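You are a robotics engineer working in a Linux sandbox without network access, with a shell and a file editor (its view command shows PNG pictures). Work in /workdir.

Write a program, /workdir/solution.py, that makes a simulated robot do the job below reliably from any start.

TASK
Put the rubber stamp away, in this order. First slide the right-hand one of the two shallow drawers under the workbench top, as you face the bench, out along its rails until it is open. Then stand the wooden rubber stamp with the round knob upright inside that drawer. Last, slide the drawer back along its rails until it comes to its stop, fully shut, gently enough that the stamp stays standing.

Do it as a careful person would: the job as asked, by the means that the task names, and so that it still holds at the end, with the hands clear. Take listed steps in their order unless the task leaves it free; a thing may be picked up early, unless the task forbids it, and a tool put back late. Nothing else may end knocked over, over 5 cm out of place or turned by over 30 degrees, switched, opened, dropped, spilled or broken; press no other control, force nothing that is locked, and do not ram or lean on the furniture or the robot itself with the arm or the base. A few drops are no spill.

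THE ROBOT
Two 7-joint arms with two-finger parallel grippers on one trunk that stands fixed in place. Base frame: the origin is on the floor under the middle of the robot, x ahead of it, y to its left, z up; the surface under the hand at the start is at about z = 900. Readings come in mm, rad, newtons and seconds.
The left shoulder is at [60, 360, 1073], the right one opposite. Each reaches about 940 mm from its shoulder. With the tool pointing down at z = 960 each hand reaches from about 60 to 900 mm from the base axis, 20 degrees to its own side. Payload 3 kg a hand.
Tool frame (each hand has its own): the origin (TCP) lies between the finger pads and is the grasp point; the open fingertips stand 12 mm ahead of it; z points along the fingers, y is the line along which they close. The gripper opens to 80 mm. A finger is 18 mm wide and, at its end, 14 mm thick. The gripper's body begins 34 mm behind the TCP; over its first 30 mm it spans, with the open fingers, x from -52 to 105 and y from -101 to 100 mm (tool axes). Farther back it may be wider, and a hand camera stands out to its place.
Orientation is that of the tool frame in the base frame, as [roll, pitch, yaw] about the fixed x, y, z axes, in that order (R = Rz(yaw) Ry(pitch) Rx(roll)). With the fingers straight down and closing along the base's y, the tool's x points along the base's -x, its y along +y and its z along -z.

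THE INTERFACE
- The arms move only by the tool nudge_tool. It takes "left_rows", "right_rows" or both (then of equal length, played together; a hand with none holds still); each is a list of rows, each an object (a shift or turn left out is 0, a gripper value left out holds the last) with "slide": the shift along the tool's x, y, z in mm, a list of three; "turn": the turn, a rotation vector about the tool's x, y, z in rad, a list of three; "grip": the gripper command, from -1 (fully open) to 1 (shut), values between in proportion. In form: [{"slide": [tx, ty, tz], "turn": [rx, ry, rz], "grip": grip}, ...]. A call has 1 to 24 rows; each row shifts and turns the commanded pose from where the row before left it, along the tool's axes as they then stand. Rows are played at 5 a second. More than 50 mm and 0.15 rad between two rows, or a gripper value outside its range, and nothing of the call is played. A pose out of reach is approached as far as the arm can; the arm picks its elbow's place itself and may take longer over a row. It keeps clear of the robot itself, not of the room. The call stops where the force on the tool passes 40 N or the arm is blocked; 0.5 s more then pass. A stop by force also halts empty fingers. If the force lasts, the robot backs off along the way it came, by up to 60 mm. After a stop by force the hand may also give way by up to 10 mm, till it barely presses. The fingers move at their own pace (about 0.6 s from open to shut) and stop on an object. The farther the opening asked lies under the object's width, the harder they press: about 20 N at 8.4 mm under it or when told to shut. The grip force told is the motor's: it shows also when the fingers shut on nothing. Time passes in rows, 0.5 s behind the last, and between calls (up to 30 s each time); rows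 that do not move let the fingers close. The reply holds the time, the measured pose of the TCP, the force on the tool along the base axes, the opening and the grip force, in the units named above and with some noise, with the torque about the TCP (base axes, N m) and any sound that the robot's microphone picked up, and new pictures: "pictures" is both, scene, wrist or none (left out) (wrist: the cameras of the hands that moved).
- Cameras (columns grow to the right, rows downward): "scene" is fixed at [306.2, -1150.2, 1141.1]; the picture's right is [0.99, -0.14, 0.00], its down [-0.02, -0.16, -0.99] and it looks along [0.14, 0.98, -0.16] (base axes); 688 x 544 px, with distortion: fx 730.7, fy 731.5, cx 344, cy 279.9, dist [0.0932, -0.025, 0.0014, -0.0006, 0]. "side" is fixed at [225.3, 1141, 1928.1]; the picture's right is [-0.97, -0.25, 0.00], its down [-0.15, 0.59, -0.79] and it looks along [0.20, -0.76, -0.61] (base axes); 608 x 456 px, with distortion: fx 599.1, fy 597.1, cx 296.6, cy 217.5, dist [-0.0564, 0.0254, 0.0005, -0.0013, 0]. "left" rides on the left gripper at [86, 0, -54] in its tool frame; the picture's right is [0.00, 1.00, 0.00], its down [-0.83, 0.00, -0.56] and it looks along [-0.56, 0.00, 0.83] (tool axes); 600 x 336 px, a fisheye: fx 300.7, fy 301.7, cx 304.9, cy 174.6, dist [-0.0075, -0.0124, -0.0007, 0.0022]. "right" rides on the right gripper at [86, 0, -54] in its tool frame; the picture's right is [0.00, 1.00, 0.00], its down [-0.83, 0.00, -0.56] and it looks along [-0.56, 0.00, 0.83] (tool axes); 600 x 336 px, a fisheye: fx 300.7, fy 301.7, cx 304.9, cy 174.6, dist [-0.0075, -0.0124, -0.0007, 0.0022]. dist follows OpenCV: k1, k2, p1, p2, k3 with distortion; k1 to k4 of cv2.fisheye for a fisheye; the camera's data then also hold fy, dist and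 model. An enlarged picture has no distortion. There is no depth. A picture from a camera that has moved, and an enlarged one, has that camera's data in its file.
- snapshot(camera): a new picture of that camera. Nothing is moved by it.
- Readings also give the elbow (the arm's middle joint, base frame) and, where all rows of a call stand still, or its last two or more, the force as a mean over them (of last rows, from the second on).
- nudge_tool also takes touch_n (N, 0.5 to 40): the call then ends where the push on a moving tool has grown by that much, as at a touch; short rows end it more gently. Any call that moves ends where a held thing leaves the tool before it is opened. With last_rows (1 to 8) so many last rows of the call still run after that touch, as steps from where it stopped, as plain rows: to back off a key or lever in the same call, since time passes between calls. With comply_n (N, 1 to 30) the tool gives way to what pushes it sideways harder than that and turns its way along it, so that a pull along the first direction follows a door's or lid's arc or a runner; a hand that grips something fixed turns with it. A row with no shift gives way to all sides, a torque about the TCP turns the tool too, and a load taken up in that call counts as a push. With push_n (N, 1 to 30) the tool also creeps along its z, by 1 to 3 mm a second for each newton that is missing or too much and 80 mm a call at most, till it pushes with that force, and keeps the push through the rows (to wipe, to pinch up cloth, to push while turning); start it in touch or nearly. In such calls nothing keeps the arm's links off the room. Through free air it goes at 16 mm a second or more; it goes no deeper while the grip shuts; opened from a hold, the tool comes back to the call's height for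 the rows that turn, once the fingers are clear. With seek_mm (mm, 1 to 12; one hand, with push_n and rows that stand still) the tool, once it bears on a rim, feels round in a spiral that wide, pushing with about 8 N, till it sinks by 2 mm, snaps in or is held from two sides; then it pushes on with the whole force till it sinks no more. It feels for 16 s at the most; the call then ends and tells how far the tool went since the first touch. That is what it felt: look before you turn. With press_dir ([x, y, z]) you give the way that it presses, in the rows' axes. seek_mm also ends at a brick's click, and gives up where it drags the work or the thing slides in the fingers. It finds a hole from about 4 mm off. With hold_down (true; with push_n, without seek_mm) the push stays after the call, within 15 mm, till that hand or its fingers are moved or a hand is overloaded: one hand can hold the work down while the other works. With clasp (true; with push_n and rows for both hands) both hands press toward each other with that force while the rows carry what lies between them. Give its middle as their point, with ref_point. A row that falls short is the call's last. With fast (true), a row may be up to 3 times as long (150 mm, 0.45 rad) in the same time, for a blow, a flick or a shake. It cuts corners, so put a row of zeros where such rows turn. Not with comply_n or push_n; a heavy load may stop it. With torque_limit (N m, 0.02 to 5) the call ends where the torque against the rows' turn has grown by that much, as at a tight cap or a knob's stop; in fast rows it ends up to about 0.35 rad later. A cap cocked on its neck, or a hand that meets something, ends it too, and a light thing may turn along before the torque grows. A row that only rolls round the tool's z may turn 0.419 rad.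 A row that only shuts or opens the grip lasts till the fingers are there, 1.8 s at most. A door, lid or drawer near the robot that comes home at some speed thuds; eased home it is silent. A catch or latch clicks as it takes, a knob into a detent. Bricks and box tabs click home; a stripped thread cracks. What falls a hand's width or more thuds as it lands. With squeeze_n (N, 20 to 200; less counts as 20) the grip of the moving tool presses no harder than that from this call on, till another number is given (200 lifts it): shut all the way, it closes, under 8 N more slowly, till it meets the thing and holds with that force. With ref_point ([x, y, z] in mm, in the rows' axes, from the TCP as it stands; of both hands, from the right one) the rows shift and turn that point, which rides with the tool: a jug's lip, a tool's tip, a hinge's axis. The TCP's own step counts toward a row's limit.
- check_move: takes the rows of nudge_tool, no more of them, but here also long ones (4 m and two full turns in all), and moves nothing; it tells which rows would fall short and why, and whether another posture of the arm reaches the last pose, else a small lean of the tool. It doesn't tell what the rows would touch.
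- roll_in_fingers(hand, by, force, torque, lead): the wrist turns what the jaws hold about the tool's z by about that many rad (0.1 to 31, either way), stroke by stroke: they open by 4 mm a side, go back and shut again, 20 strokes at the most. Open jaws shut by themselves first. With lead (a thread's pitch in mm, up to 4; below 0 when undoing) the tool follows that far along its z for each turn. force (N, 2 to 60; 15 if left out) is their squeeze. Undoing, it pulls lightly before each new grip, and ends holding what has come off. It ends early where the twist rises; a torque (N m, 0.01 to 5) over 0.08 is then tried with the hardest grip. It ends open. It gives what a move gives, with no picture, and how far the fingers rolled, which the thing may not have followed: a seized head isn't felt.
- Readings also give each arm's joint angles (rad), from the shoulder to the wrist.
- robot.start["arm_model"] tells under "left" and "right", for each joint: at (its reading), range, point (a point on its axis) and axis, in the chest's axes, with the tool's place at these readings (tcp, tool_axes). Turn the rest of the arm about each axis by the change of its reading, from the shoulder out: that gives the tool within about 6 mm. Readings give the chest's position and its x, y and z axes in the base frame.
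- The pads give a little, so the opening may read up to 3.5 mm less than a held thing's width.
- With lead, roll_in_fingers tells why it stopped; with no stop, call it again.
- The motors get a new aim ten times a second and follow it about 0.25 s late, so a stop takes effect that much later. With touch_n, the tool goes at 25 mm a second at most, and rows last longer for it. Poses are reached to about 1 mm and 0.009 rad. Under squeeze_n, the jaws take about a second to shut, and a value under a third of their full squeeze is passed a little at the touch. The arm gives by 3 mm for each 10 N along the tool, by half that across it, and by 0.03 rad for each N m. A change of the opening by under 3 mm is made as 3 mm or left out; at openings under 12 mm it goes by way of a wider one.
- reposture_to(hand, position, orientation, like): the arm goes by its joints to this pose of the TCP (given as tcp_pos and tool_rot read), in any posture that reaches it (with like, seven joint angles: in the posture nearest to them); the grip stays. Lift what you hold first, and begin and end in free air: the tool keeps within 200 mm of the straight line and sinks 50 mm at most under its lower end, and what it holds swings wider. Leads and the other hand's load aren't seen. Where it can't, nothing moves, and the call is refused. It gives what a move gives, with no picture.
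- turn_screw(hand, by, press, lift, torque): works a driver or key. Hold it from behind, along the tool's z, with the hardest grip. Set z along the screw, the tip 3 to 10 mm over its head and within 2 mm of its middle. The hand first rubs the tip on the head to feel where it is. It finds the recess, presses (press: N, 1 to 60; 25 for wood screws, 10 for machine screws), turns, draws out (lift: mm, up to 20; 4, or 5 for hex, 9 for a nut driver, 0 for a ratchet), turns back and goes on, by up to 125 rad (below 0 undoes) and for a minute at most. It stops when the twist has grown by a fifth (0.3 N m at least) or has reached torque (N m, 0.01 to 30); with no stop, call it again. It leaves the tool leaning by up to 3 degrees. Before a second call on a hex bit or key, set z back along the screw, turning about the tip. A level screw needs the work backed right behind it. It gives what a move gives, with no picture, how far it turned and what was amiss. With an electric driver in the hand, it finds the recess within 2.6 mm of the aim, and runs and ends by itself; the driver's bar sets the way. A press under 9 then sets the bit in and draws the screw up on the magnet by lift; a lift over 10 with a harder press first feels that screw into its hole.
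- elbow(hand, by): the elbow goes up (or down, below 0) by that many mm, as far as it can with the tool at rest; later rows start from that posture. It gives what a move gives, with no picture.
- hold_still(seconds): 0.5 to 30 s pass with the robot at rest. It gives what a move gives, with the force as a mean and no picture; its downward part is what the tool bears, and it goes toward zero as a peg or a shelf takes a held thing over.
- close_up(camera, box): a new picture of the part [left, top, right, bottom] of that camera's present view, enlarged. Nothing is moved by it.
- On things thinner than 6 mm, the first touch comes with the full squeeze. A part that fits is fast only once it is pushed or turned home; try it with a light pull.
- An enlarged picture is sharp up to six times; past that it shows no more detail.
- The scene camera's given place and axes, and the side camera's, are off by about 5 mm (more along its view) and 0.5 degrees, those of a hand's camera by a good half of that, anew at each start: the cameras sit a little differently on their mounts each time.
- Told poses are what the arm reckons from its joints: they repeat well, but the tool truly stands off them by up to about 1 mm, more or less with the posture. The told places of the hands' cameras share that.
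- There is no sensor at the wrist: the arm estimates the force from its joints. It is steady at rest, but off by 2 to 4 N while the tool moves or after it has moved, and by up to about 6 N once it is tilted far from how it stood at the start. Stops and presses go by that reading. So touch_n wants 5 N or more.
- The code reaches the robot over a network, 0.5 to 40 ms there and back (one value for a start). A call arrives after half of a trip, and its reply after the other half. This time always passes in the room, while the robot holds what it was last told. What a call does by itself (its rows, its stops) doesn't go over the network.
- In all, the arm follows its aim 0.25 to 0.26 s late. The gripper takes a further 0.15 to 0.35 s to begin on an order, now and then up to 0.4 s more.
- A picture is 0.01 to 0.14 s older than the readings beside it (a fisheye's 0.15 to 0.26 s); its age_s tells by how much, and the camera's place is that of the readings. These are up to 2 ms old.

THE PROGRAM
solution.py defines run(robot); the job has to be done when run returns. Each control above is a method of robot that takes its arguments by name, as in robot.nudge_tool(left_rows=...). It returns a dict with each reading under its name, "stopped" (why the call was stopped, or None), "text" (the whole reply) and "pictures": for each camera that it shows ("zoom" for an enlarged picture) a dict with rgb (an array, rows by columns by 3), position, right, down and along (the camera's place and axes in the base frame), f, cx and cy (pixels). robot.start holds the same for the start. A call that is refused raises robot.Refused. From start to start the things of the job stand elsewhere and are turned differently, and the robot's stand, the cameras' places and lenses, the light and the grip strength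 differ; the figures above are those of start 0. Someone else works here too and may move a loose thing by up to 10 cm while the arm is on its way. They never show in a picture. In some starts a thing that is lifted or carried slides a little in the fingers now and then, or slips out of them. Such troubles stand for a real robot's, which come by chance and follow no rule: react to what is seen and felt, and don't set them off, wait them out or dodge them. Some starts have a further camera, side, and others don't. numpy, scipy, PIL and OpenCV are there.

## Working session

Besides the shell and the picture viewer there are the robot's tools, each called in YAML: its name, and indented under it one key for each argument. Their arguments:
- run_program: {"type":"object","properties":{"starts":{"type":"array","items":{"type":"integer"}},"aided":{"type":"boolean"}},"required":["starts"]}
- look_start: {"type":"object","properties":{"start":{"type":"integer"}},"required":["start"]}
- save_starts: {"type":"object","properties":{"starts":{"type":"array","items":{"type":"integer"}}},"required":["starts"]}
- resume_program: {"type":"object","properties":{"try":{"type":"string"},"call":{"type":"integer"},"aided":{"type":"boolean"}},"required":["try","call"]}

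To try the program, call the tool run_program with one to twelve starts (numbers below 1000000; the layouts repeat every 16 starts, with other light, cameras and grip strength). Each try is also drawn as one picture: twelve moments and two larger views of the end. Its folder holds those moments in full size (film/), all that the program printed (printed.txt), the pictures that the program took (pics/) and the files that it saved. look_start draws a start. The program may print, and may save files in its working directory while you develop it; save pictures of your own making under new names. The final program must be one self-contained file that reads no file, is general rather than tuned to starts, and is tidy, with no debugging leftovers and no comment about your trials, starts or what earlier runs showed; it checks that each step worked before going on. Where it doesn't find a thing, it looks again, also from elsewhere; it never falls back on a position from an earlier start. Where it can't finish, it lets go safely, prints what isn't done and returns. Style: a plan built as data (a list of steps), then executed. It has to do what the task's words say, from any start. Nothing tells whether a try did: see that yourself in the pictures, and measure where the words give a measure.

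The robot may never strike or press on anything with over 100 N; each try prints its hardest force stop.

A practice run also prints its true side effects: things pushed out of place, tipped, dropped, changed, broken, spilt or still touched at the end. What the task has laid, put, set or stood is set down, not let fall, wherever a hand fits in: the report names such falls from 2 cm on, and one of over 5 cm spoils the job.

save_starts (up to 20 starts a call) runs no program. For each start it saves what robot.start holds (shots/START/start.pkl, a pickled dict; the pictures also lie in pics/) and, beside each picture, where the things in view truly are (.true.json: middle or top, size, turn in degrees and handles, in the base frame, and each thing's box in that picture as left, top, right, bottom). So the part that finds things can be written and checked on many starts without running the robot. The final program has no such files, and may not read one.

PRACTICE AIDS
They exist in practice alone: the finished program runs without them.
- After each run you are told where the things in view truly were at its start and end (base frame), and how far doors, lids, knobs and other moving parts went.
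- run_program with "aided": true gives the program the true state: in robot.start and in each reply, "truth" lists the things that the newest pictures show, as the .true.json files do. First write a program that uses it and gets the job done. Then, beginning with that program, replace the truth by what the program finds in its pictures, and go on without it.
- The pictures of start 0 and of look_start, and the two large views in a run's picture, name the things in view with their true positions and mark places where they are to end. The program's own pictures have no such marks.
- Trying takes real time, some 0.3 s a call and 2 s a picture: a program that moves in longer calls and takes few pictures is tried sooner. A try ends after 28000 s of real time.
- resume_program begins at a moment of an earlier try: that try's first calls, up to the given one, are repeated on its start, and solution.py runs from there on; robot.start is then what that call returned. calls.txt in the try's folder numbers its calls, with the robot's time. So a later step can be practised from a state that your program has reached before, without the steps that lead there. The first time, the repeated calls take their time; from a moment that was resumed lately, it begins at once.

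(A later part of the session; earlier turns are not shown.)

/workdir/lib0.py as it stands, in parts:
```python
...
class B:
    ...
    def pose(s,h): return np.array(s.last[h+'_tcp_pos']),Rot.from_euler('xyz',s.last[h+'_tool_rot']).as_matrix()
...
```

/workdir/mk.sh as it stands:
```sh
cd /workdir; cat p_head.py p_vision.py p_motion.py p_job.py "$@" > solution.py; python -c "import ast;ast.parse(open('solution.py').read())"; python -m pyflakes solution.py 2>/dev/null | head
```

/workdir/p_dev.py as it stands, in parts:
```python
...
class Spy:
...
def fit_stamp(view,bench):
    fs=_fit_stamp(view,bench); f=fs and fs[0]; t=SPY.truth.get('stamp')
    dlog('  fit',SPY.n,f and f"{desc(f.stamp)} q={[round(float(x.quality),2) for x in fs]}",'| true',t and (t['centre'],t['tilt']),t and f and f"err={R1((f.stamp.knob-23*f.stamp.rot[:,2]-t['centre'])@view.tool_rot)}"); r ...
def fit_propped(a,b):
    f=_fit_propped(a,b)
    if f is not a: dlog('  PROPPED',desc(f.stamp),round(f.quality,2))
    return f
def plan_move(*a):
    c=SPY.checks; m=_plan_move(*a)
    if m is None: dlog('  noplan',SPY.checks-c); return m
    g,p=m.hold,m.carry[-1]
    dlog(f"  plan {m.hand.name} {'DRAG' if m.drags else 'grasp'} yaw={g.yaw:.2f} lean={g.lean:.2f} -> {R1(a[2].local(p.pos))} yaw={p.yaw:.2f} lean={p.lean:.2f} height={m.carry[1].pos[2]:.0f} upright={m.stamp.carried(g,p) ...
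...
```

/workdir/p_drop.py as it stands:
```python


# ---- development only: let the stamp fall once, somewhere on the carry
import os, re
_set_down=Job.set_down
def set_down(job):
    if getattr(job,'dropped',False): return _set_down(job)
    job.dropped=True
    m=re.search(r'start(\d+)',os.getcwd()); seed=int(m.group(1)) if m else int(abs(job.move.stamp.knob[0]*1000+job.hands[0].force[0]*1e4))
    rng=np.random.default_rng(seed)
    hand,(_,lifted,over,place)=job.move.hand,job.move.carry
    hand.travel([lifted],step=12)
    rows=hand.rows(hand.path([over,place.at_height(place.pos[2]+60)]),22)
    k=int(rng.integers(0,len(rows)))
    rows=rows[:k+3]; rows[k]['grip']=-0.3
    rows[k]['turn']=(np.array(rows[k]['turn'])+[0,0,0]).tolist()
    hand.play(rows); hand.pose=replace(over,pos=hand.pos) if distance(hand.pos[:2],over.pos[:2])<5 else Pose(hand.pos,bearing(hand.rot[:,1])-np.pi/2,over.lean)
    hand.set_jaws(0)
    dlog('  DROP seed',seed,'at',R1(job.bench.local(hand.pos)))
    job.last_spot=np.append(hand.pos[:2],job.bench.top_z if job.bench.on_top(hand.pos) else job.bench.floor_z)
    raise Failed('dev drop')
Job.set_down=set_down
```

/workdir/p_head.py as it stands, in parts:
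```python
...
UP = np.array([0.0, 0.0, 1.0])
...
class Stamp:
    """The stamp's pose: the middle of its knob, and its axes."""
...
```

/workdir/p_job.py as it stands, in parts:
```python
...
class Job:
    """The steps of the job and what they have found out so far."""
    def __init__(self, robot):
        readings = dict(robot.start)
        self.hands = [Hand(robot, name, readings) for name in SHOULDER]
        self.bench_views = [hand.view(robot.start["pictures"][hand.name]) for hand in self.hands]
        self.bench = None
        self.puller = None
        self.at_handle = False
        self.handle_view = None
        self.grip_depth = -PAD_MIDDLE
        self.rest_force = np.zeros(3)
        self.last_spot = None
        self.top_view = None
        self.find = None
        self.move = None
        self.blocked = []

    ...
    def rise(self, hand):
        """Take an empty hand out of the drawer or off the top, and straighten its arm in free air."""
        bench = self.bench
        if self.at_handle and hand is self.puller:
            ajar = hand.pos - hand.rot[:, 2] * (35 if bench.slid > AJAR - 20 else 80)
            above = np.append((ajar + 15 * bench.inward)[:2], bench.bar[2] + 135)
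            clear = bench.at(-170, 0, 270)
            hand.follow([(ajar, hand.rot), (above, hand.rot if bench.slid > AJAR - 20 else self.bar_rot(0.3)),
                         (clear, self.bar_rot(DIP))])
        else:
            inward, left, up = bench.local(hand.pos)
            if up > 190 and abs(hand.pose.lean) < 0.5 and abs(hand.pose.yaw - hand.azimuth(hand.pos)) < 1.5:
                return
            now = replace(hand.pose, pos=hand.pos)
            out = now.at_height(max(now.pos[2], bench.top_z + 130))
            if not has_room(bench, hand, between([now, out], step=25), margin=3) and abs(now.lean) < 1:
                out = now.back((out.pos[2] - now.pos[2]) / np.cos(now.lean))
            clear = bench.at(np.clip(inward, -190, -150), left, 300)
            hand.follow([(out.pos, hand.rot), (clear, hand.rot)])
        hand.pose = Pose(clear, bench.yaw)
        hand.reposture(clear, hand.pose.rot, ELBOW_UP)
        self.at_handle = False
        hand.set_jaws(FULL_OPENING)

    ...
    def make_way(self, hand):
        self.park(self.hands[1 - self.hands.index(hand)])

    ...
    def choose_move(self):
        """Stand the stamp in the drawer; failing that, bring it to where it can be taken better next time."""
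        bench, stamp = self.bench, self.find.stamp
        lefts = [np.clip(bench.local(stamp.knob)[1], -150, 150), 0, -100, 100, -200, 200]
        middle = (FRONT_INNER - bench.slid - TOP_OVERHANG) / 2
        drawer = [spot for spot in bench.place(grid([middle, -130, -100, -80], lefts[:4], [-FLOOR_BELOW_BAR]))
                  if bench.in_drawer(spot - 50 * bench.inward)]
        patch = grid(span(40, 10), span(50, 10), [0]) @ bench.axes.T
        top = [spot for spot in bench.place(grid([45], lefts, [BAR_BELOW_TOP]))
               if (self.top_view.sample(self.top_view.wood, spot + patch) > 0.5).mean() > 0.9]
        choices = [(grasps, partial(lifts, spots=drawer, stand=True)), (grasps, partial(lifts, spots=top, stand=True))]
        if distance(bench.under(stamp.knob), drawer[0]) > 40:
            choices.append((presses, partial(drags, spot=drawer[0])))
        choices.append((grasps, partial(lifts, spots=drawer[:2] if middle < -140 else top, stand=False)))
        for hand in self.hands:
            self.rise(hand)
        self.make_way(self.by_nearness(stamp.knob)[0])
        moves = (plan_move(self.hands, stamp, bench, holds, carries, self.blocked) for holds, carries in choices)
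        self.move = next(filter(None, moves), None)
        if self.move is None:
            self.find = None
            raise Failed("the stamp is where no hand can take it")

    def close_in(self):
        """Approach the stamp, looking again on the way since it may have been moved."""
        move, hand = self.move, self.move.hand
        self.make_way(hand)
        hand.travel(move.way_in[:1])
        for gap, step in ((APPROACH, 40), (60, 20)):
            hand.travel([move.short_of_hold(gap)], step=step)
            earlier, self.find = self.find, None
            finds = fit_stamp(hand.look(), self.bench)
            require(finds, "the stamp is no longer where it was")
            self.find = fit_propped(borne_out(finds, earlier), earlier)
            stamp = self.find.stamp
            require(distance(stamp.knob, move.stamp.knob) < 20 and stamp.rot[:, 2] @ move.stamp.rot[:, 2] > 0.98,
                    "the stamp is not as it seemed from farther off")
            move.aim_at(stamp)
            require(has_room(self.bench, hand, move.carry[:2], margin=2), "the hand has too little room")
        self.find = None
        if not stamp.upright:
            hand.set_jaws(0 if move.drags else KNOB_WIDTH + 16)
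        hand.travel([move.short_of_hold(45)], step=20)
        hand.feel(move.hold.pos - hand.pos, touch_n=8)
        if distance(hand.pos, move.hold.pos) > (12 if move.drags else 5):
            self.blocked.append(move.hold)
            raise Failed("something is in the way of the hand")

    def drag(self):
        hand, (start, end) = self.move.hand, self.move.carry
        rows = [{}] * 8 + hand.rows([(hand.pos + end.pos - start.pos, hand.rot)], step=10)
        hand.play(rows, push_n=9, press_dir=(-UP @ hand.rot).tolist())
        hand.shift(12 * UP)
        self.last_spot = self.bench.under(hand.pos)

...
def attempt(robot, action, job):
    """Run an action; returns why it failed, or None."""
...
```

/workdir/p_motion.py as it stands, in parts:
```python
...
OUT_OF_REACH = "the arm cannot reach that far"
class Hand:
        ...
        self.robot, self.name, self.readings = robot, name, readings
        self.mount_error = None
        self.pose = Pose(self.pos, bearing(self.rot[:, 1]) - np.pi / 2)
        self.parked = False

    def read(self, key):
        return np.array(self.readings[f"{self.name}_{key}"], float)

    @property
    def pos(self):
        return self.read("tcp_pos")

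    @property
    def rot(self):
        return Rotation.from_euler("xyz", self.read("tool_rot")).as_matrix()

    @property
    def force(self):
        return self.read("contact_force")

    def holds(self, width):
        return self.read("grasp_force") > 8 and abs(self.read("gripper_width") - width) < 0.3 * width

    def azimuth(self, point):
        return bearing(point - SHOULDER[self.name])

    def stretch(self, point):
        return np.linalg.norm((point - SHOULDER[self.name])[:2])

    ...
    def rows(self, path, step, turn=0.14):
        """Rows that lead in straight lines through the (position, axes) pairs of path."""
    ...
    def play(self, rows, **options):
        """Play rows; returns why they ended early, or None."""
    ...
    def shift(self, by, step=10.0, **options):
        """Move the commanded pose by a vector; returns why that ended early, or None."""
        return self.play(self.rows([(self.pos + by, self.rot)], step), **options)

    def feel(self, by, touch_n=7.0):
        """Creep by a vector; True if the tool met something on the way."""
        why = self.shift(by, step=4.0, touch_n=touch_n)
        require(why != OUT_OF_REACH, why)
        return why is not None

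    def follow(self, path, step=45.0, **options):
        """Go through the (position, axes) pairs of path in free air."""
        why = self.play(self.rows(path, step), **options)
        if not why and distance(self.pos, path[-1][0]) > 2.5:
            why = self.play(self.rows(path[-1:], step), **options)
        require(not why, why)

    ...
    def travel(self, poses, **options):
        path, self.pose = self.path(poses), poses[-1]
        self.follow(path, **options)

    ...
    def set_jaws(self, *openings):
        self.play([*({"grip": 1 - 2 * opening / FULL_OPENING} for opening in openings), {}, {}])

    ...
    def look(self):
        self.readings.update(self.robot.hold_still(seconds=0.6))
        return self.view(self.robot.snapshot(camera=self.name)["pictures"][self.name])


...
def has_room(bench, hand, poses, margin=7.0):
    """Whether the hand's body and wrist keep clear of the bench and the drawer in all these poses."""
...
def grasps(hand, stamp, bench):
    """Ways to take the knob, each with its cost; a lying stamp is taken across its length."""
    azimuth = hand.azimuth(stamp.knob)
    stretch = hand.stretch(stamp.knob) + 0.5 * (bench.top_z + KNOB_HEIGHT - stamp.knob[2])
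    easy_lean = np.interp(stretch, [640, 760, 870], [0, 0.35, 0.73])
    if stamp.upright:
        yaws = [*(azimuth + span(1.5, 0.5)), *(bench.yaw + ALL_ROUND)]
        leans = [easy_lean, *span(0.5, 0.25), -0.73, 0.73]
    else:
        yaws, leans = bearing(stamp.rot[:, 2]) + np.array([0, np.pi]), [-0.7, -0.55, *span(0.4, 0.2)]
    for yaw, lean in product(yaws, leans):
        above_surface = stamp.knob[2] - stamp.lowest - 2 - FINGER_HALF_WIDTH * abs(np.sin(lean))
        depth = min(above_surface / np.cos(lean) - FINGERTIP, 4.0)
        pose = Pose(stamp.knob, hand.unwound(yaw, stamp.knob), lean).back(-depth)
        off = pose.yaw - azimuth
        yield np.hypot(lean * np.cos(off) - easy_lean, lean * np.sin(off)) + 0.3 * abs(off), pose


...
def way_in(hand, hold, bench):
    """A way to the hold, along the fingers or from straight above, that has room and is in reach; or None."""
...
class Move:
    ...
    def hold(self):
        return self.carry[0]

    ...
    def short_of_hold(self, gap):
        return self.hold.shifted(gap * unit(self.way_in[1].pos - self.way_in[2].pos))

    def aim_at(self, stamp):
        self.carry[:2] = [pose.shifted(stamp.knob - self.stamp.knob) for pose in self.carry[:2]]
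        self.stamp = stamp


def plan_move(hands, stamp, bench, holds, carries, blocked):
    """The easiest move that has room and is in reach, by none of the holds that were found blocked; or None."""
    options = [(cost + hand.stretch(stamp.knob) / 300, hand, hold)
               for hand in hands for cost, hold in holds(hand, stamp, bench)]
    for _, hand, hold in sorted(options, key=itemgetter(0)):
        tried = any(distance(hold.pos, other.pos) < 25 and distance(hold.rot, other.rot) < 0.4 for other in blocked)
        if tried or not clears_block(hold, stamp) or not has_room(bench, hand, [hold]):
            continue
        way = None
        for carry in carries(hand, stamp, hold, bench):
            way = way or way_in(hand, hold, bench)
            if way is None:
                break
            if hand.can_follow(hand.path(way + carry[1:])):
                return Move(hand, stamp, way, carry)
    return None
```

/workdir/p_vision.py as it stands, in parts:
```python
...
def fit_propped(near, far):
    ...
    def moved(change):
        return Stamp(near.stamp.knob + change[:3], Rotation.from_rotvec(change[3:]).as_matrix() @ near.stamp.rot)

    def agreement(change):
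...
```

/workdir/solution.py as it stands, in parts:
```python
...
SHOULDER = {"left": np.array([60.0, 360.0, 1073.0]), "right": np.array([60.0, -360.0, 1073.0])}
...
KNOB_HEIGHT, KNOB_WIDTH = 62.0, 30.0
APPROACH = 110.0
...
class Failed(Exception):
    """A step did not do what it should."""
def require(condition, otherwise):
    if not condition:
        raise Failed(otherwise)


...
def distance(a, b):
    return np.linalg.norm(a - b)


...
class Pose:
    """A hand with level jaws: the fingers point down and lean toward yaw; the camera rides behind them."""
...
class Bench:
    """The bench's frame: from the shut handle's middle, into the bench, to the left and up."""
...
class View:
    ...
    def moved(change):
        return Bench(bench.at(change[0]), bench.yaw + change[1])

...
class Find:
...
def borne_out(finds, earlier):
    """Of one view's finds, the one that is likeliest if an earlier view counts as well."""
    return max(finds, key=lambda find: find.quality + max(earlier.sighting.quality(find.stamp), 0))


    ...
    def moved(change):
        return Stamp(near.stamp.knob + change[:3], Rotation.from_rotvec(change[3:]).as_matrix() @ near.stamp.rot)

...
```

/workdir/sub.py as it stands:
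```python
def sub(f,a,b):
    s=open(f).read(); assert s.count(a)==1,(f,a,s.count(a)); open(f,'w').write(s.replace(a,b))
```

```bash
cd /workdir && python - <<'E'
from sub import sub
sub('p_motion.py','why = self.shift(by, step=4.0, touch_n=touch_n)','why = self.shift(by, step=2.1, touch_n=touch_n)')
sub('p_motion.py','''    def holds(self, width):''','''    @property
    def contorted(self):
        """Whether the elbow has swung far out or the wrist is bent through its straight position."""
        _, _, swing, _, _, bend, _ = self.read("joint angles")
        return abs(swing) > 1.0 or bend < 0.2

    def holds(self, width):''')
sub('p_motion.py','stamp.knob[2] - stamp.lowest - 2 -','stamp.knob[2] - stamp.lowest - 3 -')
sub('p_motion.py','''        yield np.hypot(lean * np.cos(off) - easy_lean, lean * np.sin(off)) + 0.3 * abs(off), pose
''','''        outward = lean * np.cos(off) - easy_lean
        yield np.hypot(outward, lean * np.sin(off)) + 3 * max(0, outward - 0.15) + 0.3 * abs(off), pose
''')
sub('p_motion.py','''def plan_move(hands, stamp, bench, holds, carries, blocked):
    """The easiest move that has room and is in reach, by none of the holds that were found blocked; or None."""''','''def plan_move(hands, stamp, bench, holds, carries, avoid):
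    """The easiest move that has room and is in reach, by none of the holds to avoid; or None."""''')
sub('p_motion.py','for other in blocked)','for other in avoid)')
sub('p_job.py','self.blocked = []','self.tried_holds = []')
sub('p_job.py','''            if up > 190 and abs(hand.pose.lean) < 0.5 and abs(hand.pose.yaw - hand.azimuth(hand.pos)) < 1.5:
                return
''','''            straight = abs(hand.pose.lean) < 0.5 and abs(hand.pose.yaw - hand.azimuth(hand.pos)) < 1.5
            if up > 190 and straight and not hand.contorted:
                return
''')
sub('p_job.py','''            hand.follow([(out.pos, hand.rot), (clear, hand.rot)])
''','''            why = hand.play(hand.rows([(out.pos, hand.rot), (clear, hand.rot)], step=45))
            require(not why or (why == OUT_OF_REACH and hand.pos[2] > bench.top_z), why)
''')
sub('p_job.py','''        moves = (plan_move(self.hands, stamp, bench, holds, carries, self.blocked) for holds, carries in choices)
''','''        moves = (plan_move(self.hands, stamp, bench, holds, carries, avoid)
                 for avoid in (self.tried_holds, []) for holds, carries in choices)
''')
s=open('p_job.py').read()
a=s.index('    def close_in(self):'); b=s.index('    def drag(self):')
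s=s[:a]+'''    def correct_aim(self):
        """Look at the stamp from where the hand is, since it may have been moved."""
        move, earlier, self.find = self.move, self.find, None
        finds = fit_stamp(move.hand.look(), self.bench)
        require(finds, "the stamp is no longer where it was")
        self.find = fit_propped(borne_out(finds, earlier), earlier)
        stamp = self.find.stamp
        if distance(stamp.knob, move.stamp.knob) > 20 or stamp.rot[:, 2] @ move.stamp.rot[:, 2] < 0.98:
            self.tried_holds.pop()
            raise Failed("the stamp is not as it seemed from farther off")
        move.aim_at(stamp)
        require(has_room(self.bench, move.hand, move.carry[:2], margin=2), "the hand has too little room")

    def close_in(self):
        """Approach the stamp, looking twice on the way and feeling for the last stretch."""
        move, hand = self.move, self.move.hand
        self.tried_holds.append(move.hold)
        self.make_way(hand)
        hand.travel(move.way_in[:1])
        for gap, step in ((APPROACH, 40), (60, 20)):
            hand.travel([move.short_of_hold(gap)], step=step)
            self.correct_aim()
        self.find = None
        if not move.stamp.upright:
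            hand.set_jaws(0 if move.drags else KNOB_WIDTH + 16)
        hand.travel([move.short_of_hold(45)], step=20)
        blocked = hand.feel(move.hold.pos - hand.pos, touch_n=8) and hand.pos[2] > move.hold.pos[2] + 3
        if not blocked and distance(hand.pos, move.hold.pos) > 2.5:
            hand.feel(move.hold.pos - hand.pos, touch_n=8)
        require(distance(hand.pos, move.hold.pos) < (12 if move.drags else 5), "something is in the way of the hand")

'''+s[b:]
open('p_job.py','w').write(s)
E
cat > p_test.py <<'E'


def run(robot):
    global SPY
    robot=SPY=Spy(robot)
    st=dict(robot.hold_still(seconds=0.5)); st['pictures']={n:robot.snapshot(camera=n)['pictures'][n] for n in SHOULDER}
    robot.start=st
    job=Job(robot); job.bench=bench=Bench(np.array([613.9,40.,798.]),0.,414.)
    job.hands[0].parked=True
    hand=job.hands[1]
    hand.pose=Pose(hand.pos,0.957,0.4)
    job.last_spot=np.array([430,-70,747.]); job.puller=hand
    for a in (Job.let_go,Job.find_stamp,Job.choose_move,Job.close_in,Job.move_stamp,Job.check_stamp):
        attempt(robot,a,job)
E
sh mk.sh; awk 'length>120{print FILENAME": "FNR": "length}' solution.py; sh mk.sh p_dev.py p_test.py
```

```text
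(no output)
```

resume_program:
  try: "runs/022_start210"
  call: 128

```text
start 210: the program ran to its end; ended at 265 s after 54 calls; force stops 0; side effects: none; picture: runs/026_start210/film.png
truly, at the start (base frame, mm): right dispatch bench drawer middle [795.0, 41.0, 778.0], slid to 0.0 (shut 0.0, open 415.0); rubber stamp middle [660.0, 70.0, 939.0], turned 54.0 degrees; desk fan vanes middle [851.0, -320.0, 1165.0], turned to 0.0 degrees (shut 0.0, open 180.0); desk fan speed dial middle [823.0, -320.0, 947.0], turned to 0.0 degrees (shut 0.0, open 120.0); stock card middle [688.0, 250.0, 900.0], turned -85.0 degrees; desk fan middle [893.0, -320.0, 1099.0], turned -90.0 degrees; stock card middle [698.0, 410.0, 900.0], turned -90.0 degrees; sponge middle [918.0, -30.0, 916.0]
truly, at the end (base frame, mm): right dispatch bench drawer middle [380.0, 41.0, 778.0], slid to 414.9 (shut 0.0, open 415.0); rubber stamp middle [428.0, -68.0, 786.0], turned 6.0 degrees; right dispatch bench drawer inside top [482.0, 41.0, 747.0], turned -90.0 degrees; stock card middle [688.0, 250.0, 900.0], turned -85.0 degrees; stock card middle [698.0, 410.0, 900.0], turned -90.0 degrees
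truly, parts that move: right dispatch bench drawer slides from 0 (shut) to 415 (open) mm: 0 at the start, 0 to 415 on the way, 414.9 at the end; desk fan vanes turns from 0 (shut) to 180 (open) degrees: 0 at the start, 0 to 0 on the way, 0 at the end; desk fan speed dial turns from 0 (shut) to 120 (open) degrees: 0 at the start, 0 to 0 on the way, 0 at the end
```

```bash
cd /workdir && cat runs/026_start210/log.txt | cut -c1-220
```

```text
    . 4 nudge r t=194.4 p=[427.1, -77.4, 783.3] F=[-2.5, -0.1, 0.1] w=79.8 g=0.1 q=[2.9, -0.8, -2.1, 2.5, 1.1, -0.6, -1.6] 
let_go [3-4] ok 
    . 5 nudge r t=196.3 p=[425.9, -77.3, 1001.2] F=[-2.7, 0.7, 1.2] w=79.8 g=0.1 q=[2.5, -0.3, -1.8, 2.1, 2.8, -0.6, -3.2] ['right hand out of reach, approached as far as the arm can: row 6 (row 6: joint 5, 6 at its end 
    . 6 repos r t=202.2 p=[427.0, -77.0, 1097.7] F=[-2.0, 0.7, -0.9] w=79.8 g=0.1 q=[0.5, -0.3, 0.1, 2.3, 0.0, 1.1, 0.6] 
    . 7 nudge r t=203.3 p=[426.8, -77.2, 1098.1] F=[-1.8, 0.5, -0.3] w=79.8 g=0.0 q=[0.5, -0.3, 0.1, 2.3, 0.0, 1.1, 0.6] 
    . 9 nudge r t=204.4 p=[400.6, -69.9, 1014.8] F=[0.0, 0.7, 1.2] w=79.8 g=0.0 q=[0.5, -0.2, 0.1, 2.4, 0.1, 1.0, 0.6] 
  fit 11 mid=[438.3, -55.1, 769.9] tilt=110 q=[0.71, 0.66] | true None None
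    . 12 nudge r t=208.9 p=[330.0, -419.9, 1199.9] F=[-1.3, -0.2, 0.7] w=79.8 g=0.0 q=[0.2, -1.0, -0.3, 2.5, -0.2, 1.6, 0.1] 
    . 14 nudge l t=211.4 p=[399.0, 105.8, 1014.5] F=[-0.5, -0.7, 0.3] w=79.8 g=0.0 q=[0.5, -0.3, 0.2, 2.5, 0.1, 1.0, 0.5] 
  fit 16 mid=[441.6, -55.7, 762.6] tilt=91 q=[0.74] | true None None
find_stamp [4-16] ok 
    . 17 nudge l t=215.0 p=[329.4, 420.0, 1200.1] F=[0.9, 0.1, -0.6] w=79.8 g=0.0 q=[0.2, -0.9, -0.3, 2.5, -0.2, 1.6, 0.0] 
  plan right grasp yaw=0.96 lean=0.00 -> [-186.0, -114.6, 12.8] yaw=1.57 lean=-1.44 height=854 upright=True checks=2
choose_move [16-19] ok 
    . 20 nudge r t=218.3 p=[425.8, -76.1, 1127.6] F=[-0.7, 1.2, 0.0] w=79.8 g=0.1 q=[0.7, -0.3, -0.0, 2.2, -0.0, 1.2, -0.3] 
    . 21 nudge r t=219.8 p=[429.2, -73.5, 1128.4] F=[-1.4, 1.7, 0.6] w=79.8 g=0.0 q=[0.7, -0.3, -0.0, 2.2, -0.0, 1.2, -0.3] 
    . 22 nudge r t=221.7 p=[429.2, -75.0, 873.0] F=[-0.9, 1.0, -1.4] w=79.8 g=0.1 q=[0.7, 0.1, -0.0, 2.5, -0.0, 0.5, -0.3] 
  fit 24 mid=[442.8, -52.6, 762.6] tilt=91 q=[0.84, 0.57] | true None None
    . 25 nudge r t=224.4 p=[430.2, -72.0, 822.7] F=[-0.1, -1.2, 1.2] w=79.8 g=0.1 q=[0.7, 0.3, -0.1, 2.5, 0.0, 0.4, -0.3] 
  fit 27 mid=[442.7, -52.7, 762.6] tilt=91 q=[0.82, 0.51] | true None None
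  PROPPED mid=[445.5, -49.1, 755.6] tilt=96 0.89
    . 28 nudge r t=227.7 p=[430.0, -72.1, 822.7] F=[0.0, -1.2, 1.0] w=45.8 g=0.0 q=[0.7, 0.3, -0.1, 2.5, 0.0, 0.4, -0.3] 
    . 29 nudge r t=228.6 p=[431.8, -68.0, 797.7] F=[0.8, 0.0, 1.4] w=45.8 g=0.0 q=[0.7, 0.3, -0.0, 2.5, 0.0, 0.3, -0.3] 
    . 30 nudge r t=233.6 p=[432.6, -67.8, 759.7] F=[0.0, 0.3, 0.4] w=45.8 g=0.1 q=[0.7, 0.5, -0.0, 2.4, 0.0, 0.2, -0.3] ['stopped in row 22 (right hand): the force on the tool changed by as much as was asked; the command
close_in [19-30] FAILED something is in the way of the hand 
    . 33 nudge r t=236.1 p=[432.6, -67.8, 759.7] F=[0.0, 0.3, 0.6] w=30.4 g=28.5 q=[0.7, 0.5, -0.0, 2.4, 0.0, 0.2, -0.3] 
    . 34 nudge r t=238.2 p=[432.2, -67.4, 844.6] F=[-2.7, -0.7, -1.1] w=30.4 g=28.5 q=[0.7, 0.2, -0.0, 2.5, 0.0, 0.4, -0.3] 
    . 35 nudge r t=241.1 p=[428.1, -74.2, 853.4] F=[3.3, 1.0, -2.5] w=30.4 g=29.2 q=[1.0, 0.8, -0.1, 1.7, -0.6, 1.9, -0.4] 
    . 36 nudge r t=241.8 p=[427.5, -75.1, 846.2] F=[3.4, 1.5, -1.3] w=30.4 g=28.9 q=[1.0, 0.9, -0.1, 1.7, -0.6, 1.9, -0.4] 
    . 37 nudge r t=246.0 p=[428.4, -75.4, 811.3] F=[2.8, 2.2, -0.2] w=31.1 g=29.5 q=[1.0, 0.9, -0.1, 1.6, -0.6, 1.9, -0.4] ['stopped in row 18 (right hand): the force on the tool changed by as much as was asked; the comm
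    . 38 nudge r t=247.7 p=[428.3, -75.4, 811.3] F=[2.9, 2.3, -0.6] w=80.1 g=0.0 q=[1.0, 0.9, -0.1, 1.6, -0.6, 1.9, -0.4] 
move_stamp [30-38] ok 
    . 39 nudge r t=249.6 p=[427.9, -75.0, 1098.6] F=[3.6, 0.4, -3.7] w=80.1 g=0.1 q=[1.1, 0.4, -0.1, 1.7, -0.8, 2.2, -0.7] 
    . 40 repos r t=252.0 p=[428.1, -75.3, 1098.1] F=[-1.9, 1.2, -1.2] w=80.1 g=0.0 q=[0.5, -0.3, 0.1, 2.3, 0.0, 1.1, 0.6] 
    . 41 nudge r t=253.2 p=[428.2, -75.3, 1098.1] F=[-2.2, 1.3, -1.0] w=80.1 g=0.0 q=[0.5, -0.3, 0.1, 2.3, 0.0, 1.1, 0.6] 
    . 43 nudge r t=254.4 p=[399.5, -75.5, 1014.5] F=[0.1, -1.0, 0.4] w=80.1 g=0.0 q=[0.5, -0.2, 0.2, 2.4, 0.1, 1.0, 0.6] 
  fit 45 mid=[427.8, -68.0, 786.0] tilt=0 q=[0.69, 0.48] | true None None
    . 46 nudge r t=258.0 p=[329.7, -419.5, 1200.9] F=[0.2, -0.5, 0.2] w=80.1 g=0.0 q=[0.2, -0.9, -0.3, 2.5, -0.2, 1.6, 0.1] 
    . 48 nudge l t=260.9 p=[320.3, 40.0, 1015.2] F=[0.3, -0.9, 1.4] w=79.8 g=0.0 q=[0.5, -0.3, 0.4, 2.5, 0.2, 1.0, 0.7] 
  fit 50 mid=[427.1, -66.2, 786.0] tilt=0 q=[0.81, 0.66, 0.64] | true None None
    . 52 nudge l t=263.9 p=[398.0, 113.5, 1014.7] F=[0.5, -0.9, 2.5] w=79.8 g=0.0 q=[0.3, -0.3, 0.3, 2.5, 0.2, 1.0, 0.5] 
  fit 54 mid=[427.5, -65.4, 786.0] tilt=0 q=[0.81, 0.63, 0.54] | true None None
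check_stamp [38-54] ok 
```

```bash
cd /workdir && python - <<'E'
from sub import sub
sub('p_vision.py','''        return Stamp(near.stamp.knob + change[:3], Rotation.from_rotvec(change[3:]).as_matrix() @ near.stamp.rot)
''','''        stamp = Stamp(near.stamp.knob + change[:3], Rotation.from_rotvec(change[3:]).as_matrix() @ near.stamp.rot)
        return replace(stamp, knob=stamp.knob + max(near.sighting.surface - stamp.lowest, 0) * UP)
''')
E
sh mk.sh p_dev.py p_drop.py
```

```text
(no output)
```

run_program:
  starts: [304,306,308,310,311,312,316,317]
  aided: true

```text
start 304: the program ran to its end; ended at 378 s after 228 calls; force stops 0; side effects: none; picture: runs/027_start304/film.png
truly, at the start (base frame, mm): right dispatch bench drawer middle [795.0, -9.0, 778.0], slid to 0.0 (shut 0.0, open 415.0); rubber stamp middle [799.0, 105.0, 939.0], turned -138.0 degrees; stock card middle [688.0, 200.0, 900.0], turned -85.0 degrees; stock card middle [698.0, 360.0, 900.0], turned -90.0 degrees; boxed bulb middle [728.0, 520.0, 957.0], turned -77.0 degrees; desk fan vanes middle [851.0, -370.0, 1165.0], turned to 0.0 degrees (shut 0.0, open 180.0); desk fan speed dial middle [823.0, -370.0, 947.0], turned to 0.0 degrees (shut 0.0, open 120.0); boxed bulb middle [698.0, 630.0, 957.0], turned -90.0 degrees; ink pad middle [882.0, 157.0, 907.0], turned -90.0 degrees; desk fan middle [893.0, -370.0, 1099.0], turned -90.0 degrees; front open carton flap middle [903.0, 550.0, 1078.0], turned to 135.0 degrees (shut 0.0, open 150.0)
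truly, at the end (base frame, mm): right dispatch bench drawer middle [795.0, -9.0, 778.0], slid to 0.0 (shut 0.0, open 415.0); rubber stamp middle [844.0, 83.0, 786.0], turned -101.0 degrees
truly, parts that move: right dispatch bench drawer slides from 0 (shut) to 415 (open) mm: 0 at the start, 0 to 415 on the way, 0 at the end; desk fan vanes turns from 0 (shut) to 180 (open) degrees: 0 at the start, 0 to 0 on the way, 0 at the end; desk fan speed dial turns from 0 (shut) to 120 (open) degrees: 0 at the start, 0 to 0 on the way, 0 at the end; front open carton flap turns from 0 (shut) to 150 (open) degrees: 135 at the start, 135 to 135 on the way, 135 at the end; ink pad lid turns from 0 (shut) to 180 (open) degrees: 180 at the start, 180 to 180 on the way, 180 at the end; right open carton flap turns from 0 (shut) to 150 (open) degrees: 118 at the start, 118 to 118 on the way, 118 at the end; spray bottle trigger turns from 0 (shut) to 20 (open) degrees: -0 at the start, -0 to -0 on the way, -0 at the end
Could not move the stamp: dev drop.
Could not see the stamp standing in the drawer: it does not stand there yet.
Could not see the stamp standing in the drawer: it does not stand there yet.
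The stamp stands in the drawer and the drawer is shut.

start 306: the program ran to its end; ended at 305 s after 192 calls; force stops 0; side effects: none; picture: runs/027_start306/film.png
truly, at the start (base frame, mm): right dispatch bench drawer middle [795.0, 41.0, 778.0], slid to 0.0 (shut 0.0, open 415.0); rubber stamp middle [660.0, 70.0, 939.0], turned 55.0 degrees; stock card middle [698.0, 410.0, 900.0], turned -90.0 degrees; stock card middle [688.0, 250.0, 900.0], turned -85.0 degrees; boxed bulb middle [728.0, 570.0, 957.0], turned -77.0 degrees; desk fan vanes middle [851.0, -320.0, 1165.0], turned to 0.0 degrees (shut 0.0, open 180.0); desk fan speed dial middle [823.0, -320.0, 947.0], turned to 0.0 degrees (shut 0.0, open 120.0); boxed bulb middle [698.0, 680.0, 957.0], turned -90.0 degrees; front open carton flap middle [903.0, 600.0, 1078.0], turned to 135.0 degrees (shut 0.0, open 150.0); desk fan middle [893.0, -320.0, 1099.0], turned -90.0 degrees
truly, at the end (base frame, mm): right dispatch bench drawer middle [795.0, 41.0, 778.0], slid to 0.0 (shut 0.0, open 415.0); rubber stamp middle [845.0, 164.0, 786.0], turned -99.0 degrees
truly, parts that move: right dispatch bench drawer slides from 0 (shut) to 415 (open) mm: 0 at the start, 0 to 415 on the way, 0 at the end; desk fan vanes turns from 0 (shut) to 180 (open) degrees: 0 at the start, 0 to 0 on the way, 0 at the end; desk fan speed dial turns from 0 (shut) to 120 (open) degrees: 0 at the start, 0 to 0 on the way, 0 at the end; front open carton flap turns from 0 (shut) to 150 (open) degrees: 135 at the start, 135 to 135 on the way, 135 at the end; ink pad lid turns from 0 (shut) to 180 (open) degrees: 180 at the start, 180 to 180 on the way, 180 at the end
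Could not move the stamp: the held thing left the tool.
Could not move the stamp: the held thing left the tool.
Could not move the stamp: the held thing left the tool.
The stamp stands in the drawer and the drawer is shut.

start 308: the program ran to its end; ended at 248 s after 144 calls; force stops 0; side effects: none; picture: runs/027_start308/film.png
truly, at the start (base frame, mm): right dispatch bench drawer middle [845.0, 91.0, 778.0], slid to 0.0 (shut 0.0, open 415.0); rubber stamp middle [846.0, 276.0, 939.0], turned -33.0 degrees; stock card middle [738.0, 300.0, 900.0], turned -85.0 degrees; stock card middle [748.0, 460.0, 900.0], turned -90.0 degrees; boxed bulb middle [778.0, 620.0, 957.0], turned -77.0 degrees
truly, at the end (base frame, mm): right dispatch bench drawer middle [845.0, 91.0, 778.0], slid to 0.0 (shut 0.0, open 415.0); rubber stamp middle [897.0, 240.0, 786.0], turned 14.0 degrees
truly, parts that move: right dispatch bench drawer slides from 0 (shut) to 415 (open) mm: 0 at the start, 0 to 415 on the way, 0 at the end; ink pad lid turns from 0 (shut) to 180 (open) degrees: 180 at the start, 180 to 180 on the way, 180 at the end; desk fan speed dial turns from 0 (shut) to 120 (open) degrees: 0 at the start, 0 to 0 on the way, 0 at the end; right open carton flap turns from 0 (shut) to 150 (open) degrees: 118 at the start, 118 to 118 on the way, 118 at the end; front open carton flap turns from 0 (shut) to 150 (open) degrees: 135 at the start, 135 to 135 on the way, 135 at the end
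Could not move the stamp: dev drop.
The stamp stands in the drawer and the drawer is shut.

start 310: the program ran to its end; ended at 246 s after 139 calls; force stops 0; side effects: none; picture: runs/027_start310/film.png
truly, at the start (base frame, mm): right dispatch bench drawer middle [745.0, 141.0, 778.0], slid to 0.0 (shut 0.0, open 415.0); rubber stamp middle [704.0, 122.0, 939.0], turned -122.0 degrees; stock card middle [638.0, 350.0, 900.0], turned -85.0 degrees; desk fan vanes middle [801.0, -220.0, 1165.0], turned to 0.0 degrees (shut 0.0, open 180.0); stock card middle [648.0, 510.0, 900.0], turned -90.0 degrees; desk fan speed dial middle [773.0, -220.0, 947.0], turned to 0.0 degrees (shut 0.0, open 120.0); desk fan middle [843.0, -220.0, 1099.0], turned -90.0 degrees; boxed bulb middle [678.0, 670.0, 957.0], turned -77.0 degrees; sponge middle [868.0, 70.0, 916.0]; ink pad middle [832.0, 210.0, 907.0], turned -90.0 degrees
truly, at the end (base frame, mm): right dispatch bench drawer middle [745.0, 141.0, 778.0], slid to 0.0 (shut 0.0, open 415.0); rubber stamp middle [794.0, 127.0, 786.0], turned -135.0 degrees; stock card middle [638.0, 350.0, 900.0], turned -85.0 degrees; stock card middle [648.0, 510.0, 900.0], turned -90.0 degrees
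truly, parts that move: right dispatch bench drawer slides from 0 (shut) to 415 (open) mm: 0 at the start, 0 to 415 on the way, 0 at the end; desk fan vanes turns from 0 (shut) to 180 (open) degrees: 0 at the start, 0 to 0 on the way, 0 at the end; desk fan speed dial turns from 0 (shut) to 120 (open) degrees: 0 at the start, 0 to 0 on the way, 0 at the end; ink pad lid turns from 0 (shut) to 180 (open) degrees: 180 at the start, 180 to 180 on the way, 180 at the end; spray bottle trigger turns from 0 (shut) to 20 (open) degrees: -0 at the start, -0 to -0 on the way, -0 at the end
Could not move the stamp: dev drop.
The stamp stands in the drawer and the drawer is shut.

start 311: the program ran to its end; ended at 253 s after 147 calls; force stops 0; side effects: none; picture: runs/027_start311/film.png
truly, at the start (base frame, mm): right dispatch bench drawer middle [845.0, 91.0, 778.0], slid to 0.0 (shut 0.0, open 415.0); rubber stamp middle [698.0, -8.0, 939.0], turned -38.0 degrees; desk fan vanes middle [901.0, -270.0, 1165.0], turned to 0.0 degrees (shut 0.0, open 180.0); desk fan speed dial middle [873.0, -270.0, 947.0], turned to 0.0 degrees (shut 0.0, open 120.0); stock card middle [738.0, 300.0, 900.0], turned -85.0 degrees; desk fan middle [943.0, -270.0, 1099.0], turned -90.0 degrees; stock card middle [748.0, 460.0, 900.0], turned -90.0 degrees; sponge middle [968.0, 20.0, 916.0]
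truly, at the end (base frame, mm): right dispatch bench drawer middle [845.0, 91.0, 778.0], slid to -0.0 (shut 0.0, open 415.0); rubber stamp middle [895.0, 3.0, 786.0], turned -13.0 degrees
truly, parts that move: right dispatch bench drawer slides from 0 (shut) to 415 (open) mm: 0 at the start, 0 to 415 on the way, -0 at the end; desk fan vanes turns from 0 (shut) to 180 (open) degrees: 0 at the start, 0 to 0 on the way, 0 at the end; desk fan speed dial turns from 0 (shut) to 120 (open) degrees: 0 at the start, 0 to 0 on the way, 0 at the end; ink pad lid turns from 0 (shut) to 180 (open) degrees: 180 at the start, 180 to 180 on the way, 180 at the end
Could not move the stamp: dev drop.
The stamp stands in the drawer and the drawer is shut.

start 312: the program ran to its end; ended at 346 s after 257 calls; force stops 0; side effects: none; picture: runs/027_start312/film.png
truly, at the start (base frame, mm): right dispatch bench drawer middle [745.0, 141.0, 778.0], slid to 0.0 (shut 0.0, open 415.0); rubber stamp middle [867.0, 366.0, 939.0], turned -29.0 degrees; stock card middle [648.0, 510.0, 900.0], turned -90.0 degrees; stock card middle [638.0, 350.0, 900.0], turned -85.0 degrees; boxed bulb middle [678.0, 670.0, 957.0], turned -77.0 degrees; boxed bulb middle [648.0, 780.0, 957.0], turned -90.0 degrees
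truly, at the end (base frame, mm): right dispatch bench drawer middle [745.0, 141.0, 778.0], slid to 0.0 (shut 0.0, open 415.0); rubber stamp middle [793.0, 136.0, 786.0], turned 0.0 degrees; stock card middle [638.0, 350.0, 900.0], turned -85.0 degrees; stock card middle [648.0, 510.0, 900.0], turned -90.0 degrees
truly, parts that move: right dispatch bench drawer slides from 0 (shut) to 415 (open) mm: 0 at the start, 0 to 415 on the way, 0 at the end; desk fan speed dial turns from 0 (shut) to 120 (open) degrees: 0 at the start, 0 to 0 on the way, 0 at the end; right open carton flap turns from 0 (shut) to 150 (open) degrees: 118 at the start, 118 to 118 on the way, 118 at the end; ink pad lid turns from 0 (shut) to 180 (open) degrees: 180 at the start, 180 to 180 on the way, 180 at the end; front open carton flap turns from 0 (shut) to 150 (open) degrees: 135 at the start, 135 to 135 on the way, 135 at the end; rear open carton flap turns from 0 (shut) to 150 (open) degrees: 100 at the start, 100 to 100 on the way, 100 at the end
Could not move the stamp: dev drop.
Could not see the stamp standing in the drawer: it does not stand there yet.
Could not bring the hand to the stamp: the stamp is not as it seemed from farther off.
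Could not bring the hand to the stamp: the stamp is not as it seemed from farther off.
The stamp stands in the drawer and the drawer is shut.

start 316: the program ran to its end; ended at 239 s after 138 calls; force stops 0; side effects: none; picture: runs/027_start316/film.png
truly, at the start (base frame, mm): right dispatch bench drawer middle [895.0, -9.0, 778.0], slid to 0.0 (shut 0.0, open 415.0); rubber stamp middle [757.0, -24.0, 939.0], turned -129.0 degrees; stock card middle [788.0, 200.0, 900.0], turned -85.0 degrees; stock card middle [798.0, 360.0, 900.0], turned -90.0 degrees; boxed bulb middle [828.0, 520.0, 957.0], turned -77.0 degrees
truly, at the end (base frame, mm): right dispatch bench drawer middle [895.0, -9.0, 778.0], slid to 0.0 (shut 0.0, open 415.0); rubber stamp middle [944.0, -23.0, 786.0], turned -126.0 degrees
truly, parts that move: right dispatch bench drawer slides from 0 (shut) to 415 (open) mm: 0 at the start, 0 to 415 on the way, 0 at the end; ink pad lid turns from 0 (shut) to 180 (open) degrees: 180 at the start, 180 to 180 on the way, 180 at the end; desk fan speed dial turns from 0 (shut) to 120 (open) degrees: 0 at the start, 0 to 0 on the way, 0 at the end; desk fan vanes turns from 0 (shut) to 180 (open) degrees: 0 at the start, 0 to 0 on the way, 0 at the end
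Could not move the stamp: dev drop.
The stamp stands in the drawer and the drawer is shut.

start 317: the program ran to its end; ended at 272 s after 149 calls; force stops 0; side effects: none; picture: runs/027_start317/film.png
truly, at the start (base frame, mm): right dispatch bench drawer middle [845.0, 41.0, 778.0], slid to 0.0 (shut 0.0, open 415.0); rubber stamp middle [917.0, 277.0, 939.0], turned -76.0 degrees; stock card middle [738.0, 250.0, 900.0], turned -85.0 degrees; stock card middle [748.0, 410.0, 900.0], turned -90.0 degrees; desk fan vanes middle [901.0, -320.0, 1165.0], turned to 0.0 degrees (shut 0.0, open 180.0); boxed bulb middle [778.0, 570.0, 957.0], turned -77.0 degrees; desk fan speed dial middle [873.0, -320.0, 947.0], turned to 0.0 degrees (shut 0.0, open 120.0); desk fan middle [943.0, -320.0, 1099.0], turned -90.0 degrees; sponge middle [968.0, -30.0, 916.0]; boxed bulb middle [748.0, 680.0, 957.0], turned -90.0 degrees
truly, at the end (base frame, mm): right dispatch bench drawer middle [845.0, 41.0, 778.0], slid to 0.0 (shut 0.0, open 415.0); rubber stamp middle [891.0, 183.0, 786.0], turned 179.0 degrees
truly, parts that move: right dispatch bench drawer slides from 0 (shut) to 415 (open) mm: 0 at the start, 0 to 415 on the way, 0 at the end; desk fan vanes turns from 0 (shut) to 180 (open) degrees: 0 at the start, 0 to 0 on the way, 0 at the end; desk fan speed dial turns from 0 (shut) to 120 (open) degrees: 0 at the start, 0 to 0 on the way, 0 at the end; ink pad lid turns from 0 (shut) to 180 (open) degrees: 180 at the start, 180 to 180 on the way, 180 at the end; right open carton flap turns from 0 (shut) to 150 (open) degrees: 118 at the start, 118 to 118 on the way, 118 at the end; front open carton flap turns from 0 (shut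) to 150 (open) degrees: 135 at the start, 135 to 135 on the way, 135 at the end
Could not move the stamp: dev drop.
The stamp stands in the drawer and the drawer is shut.
```

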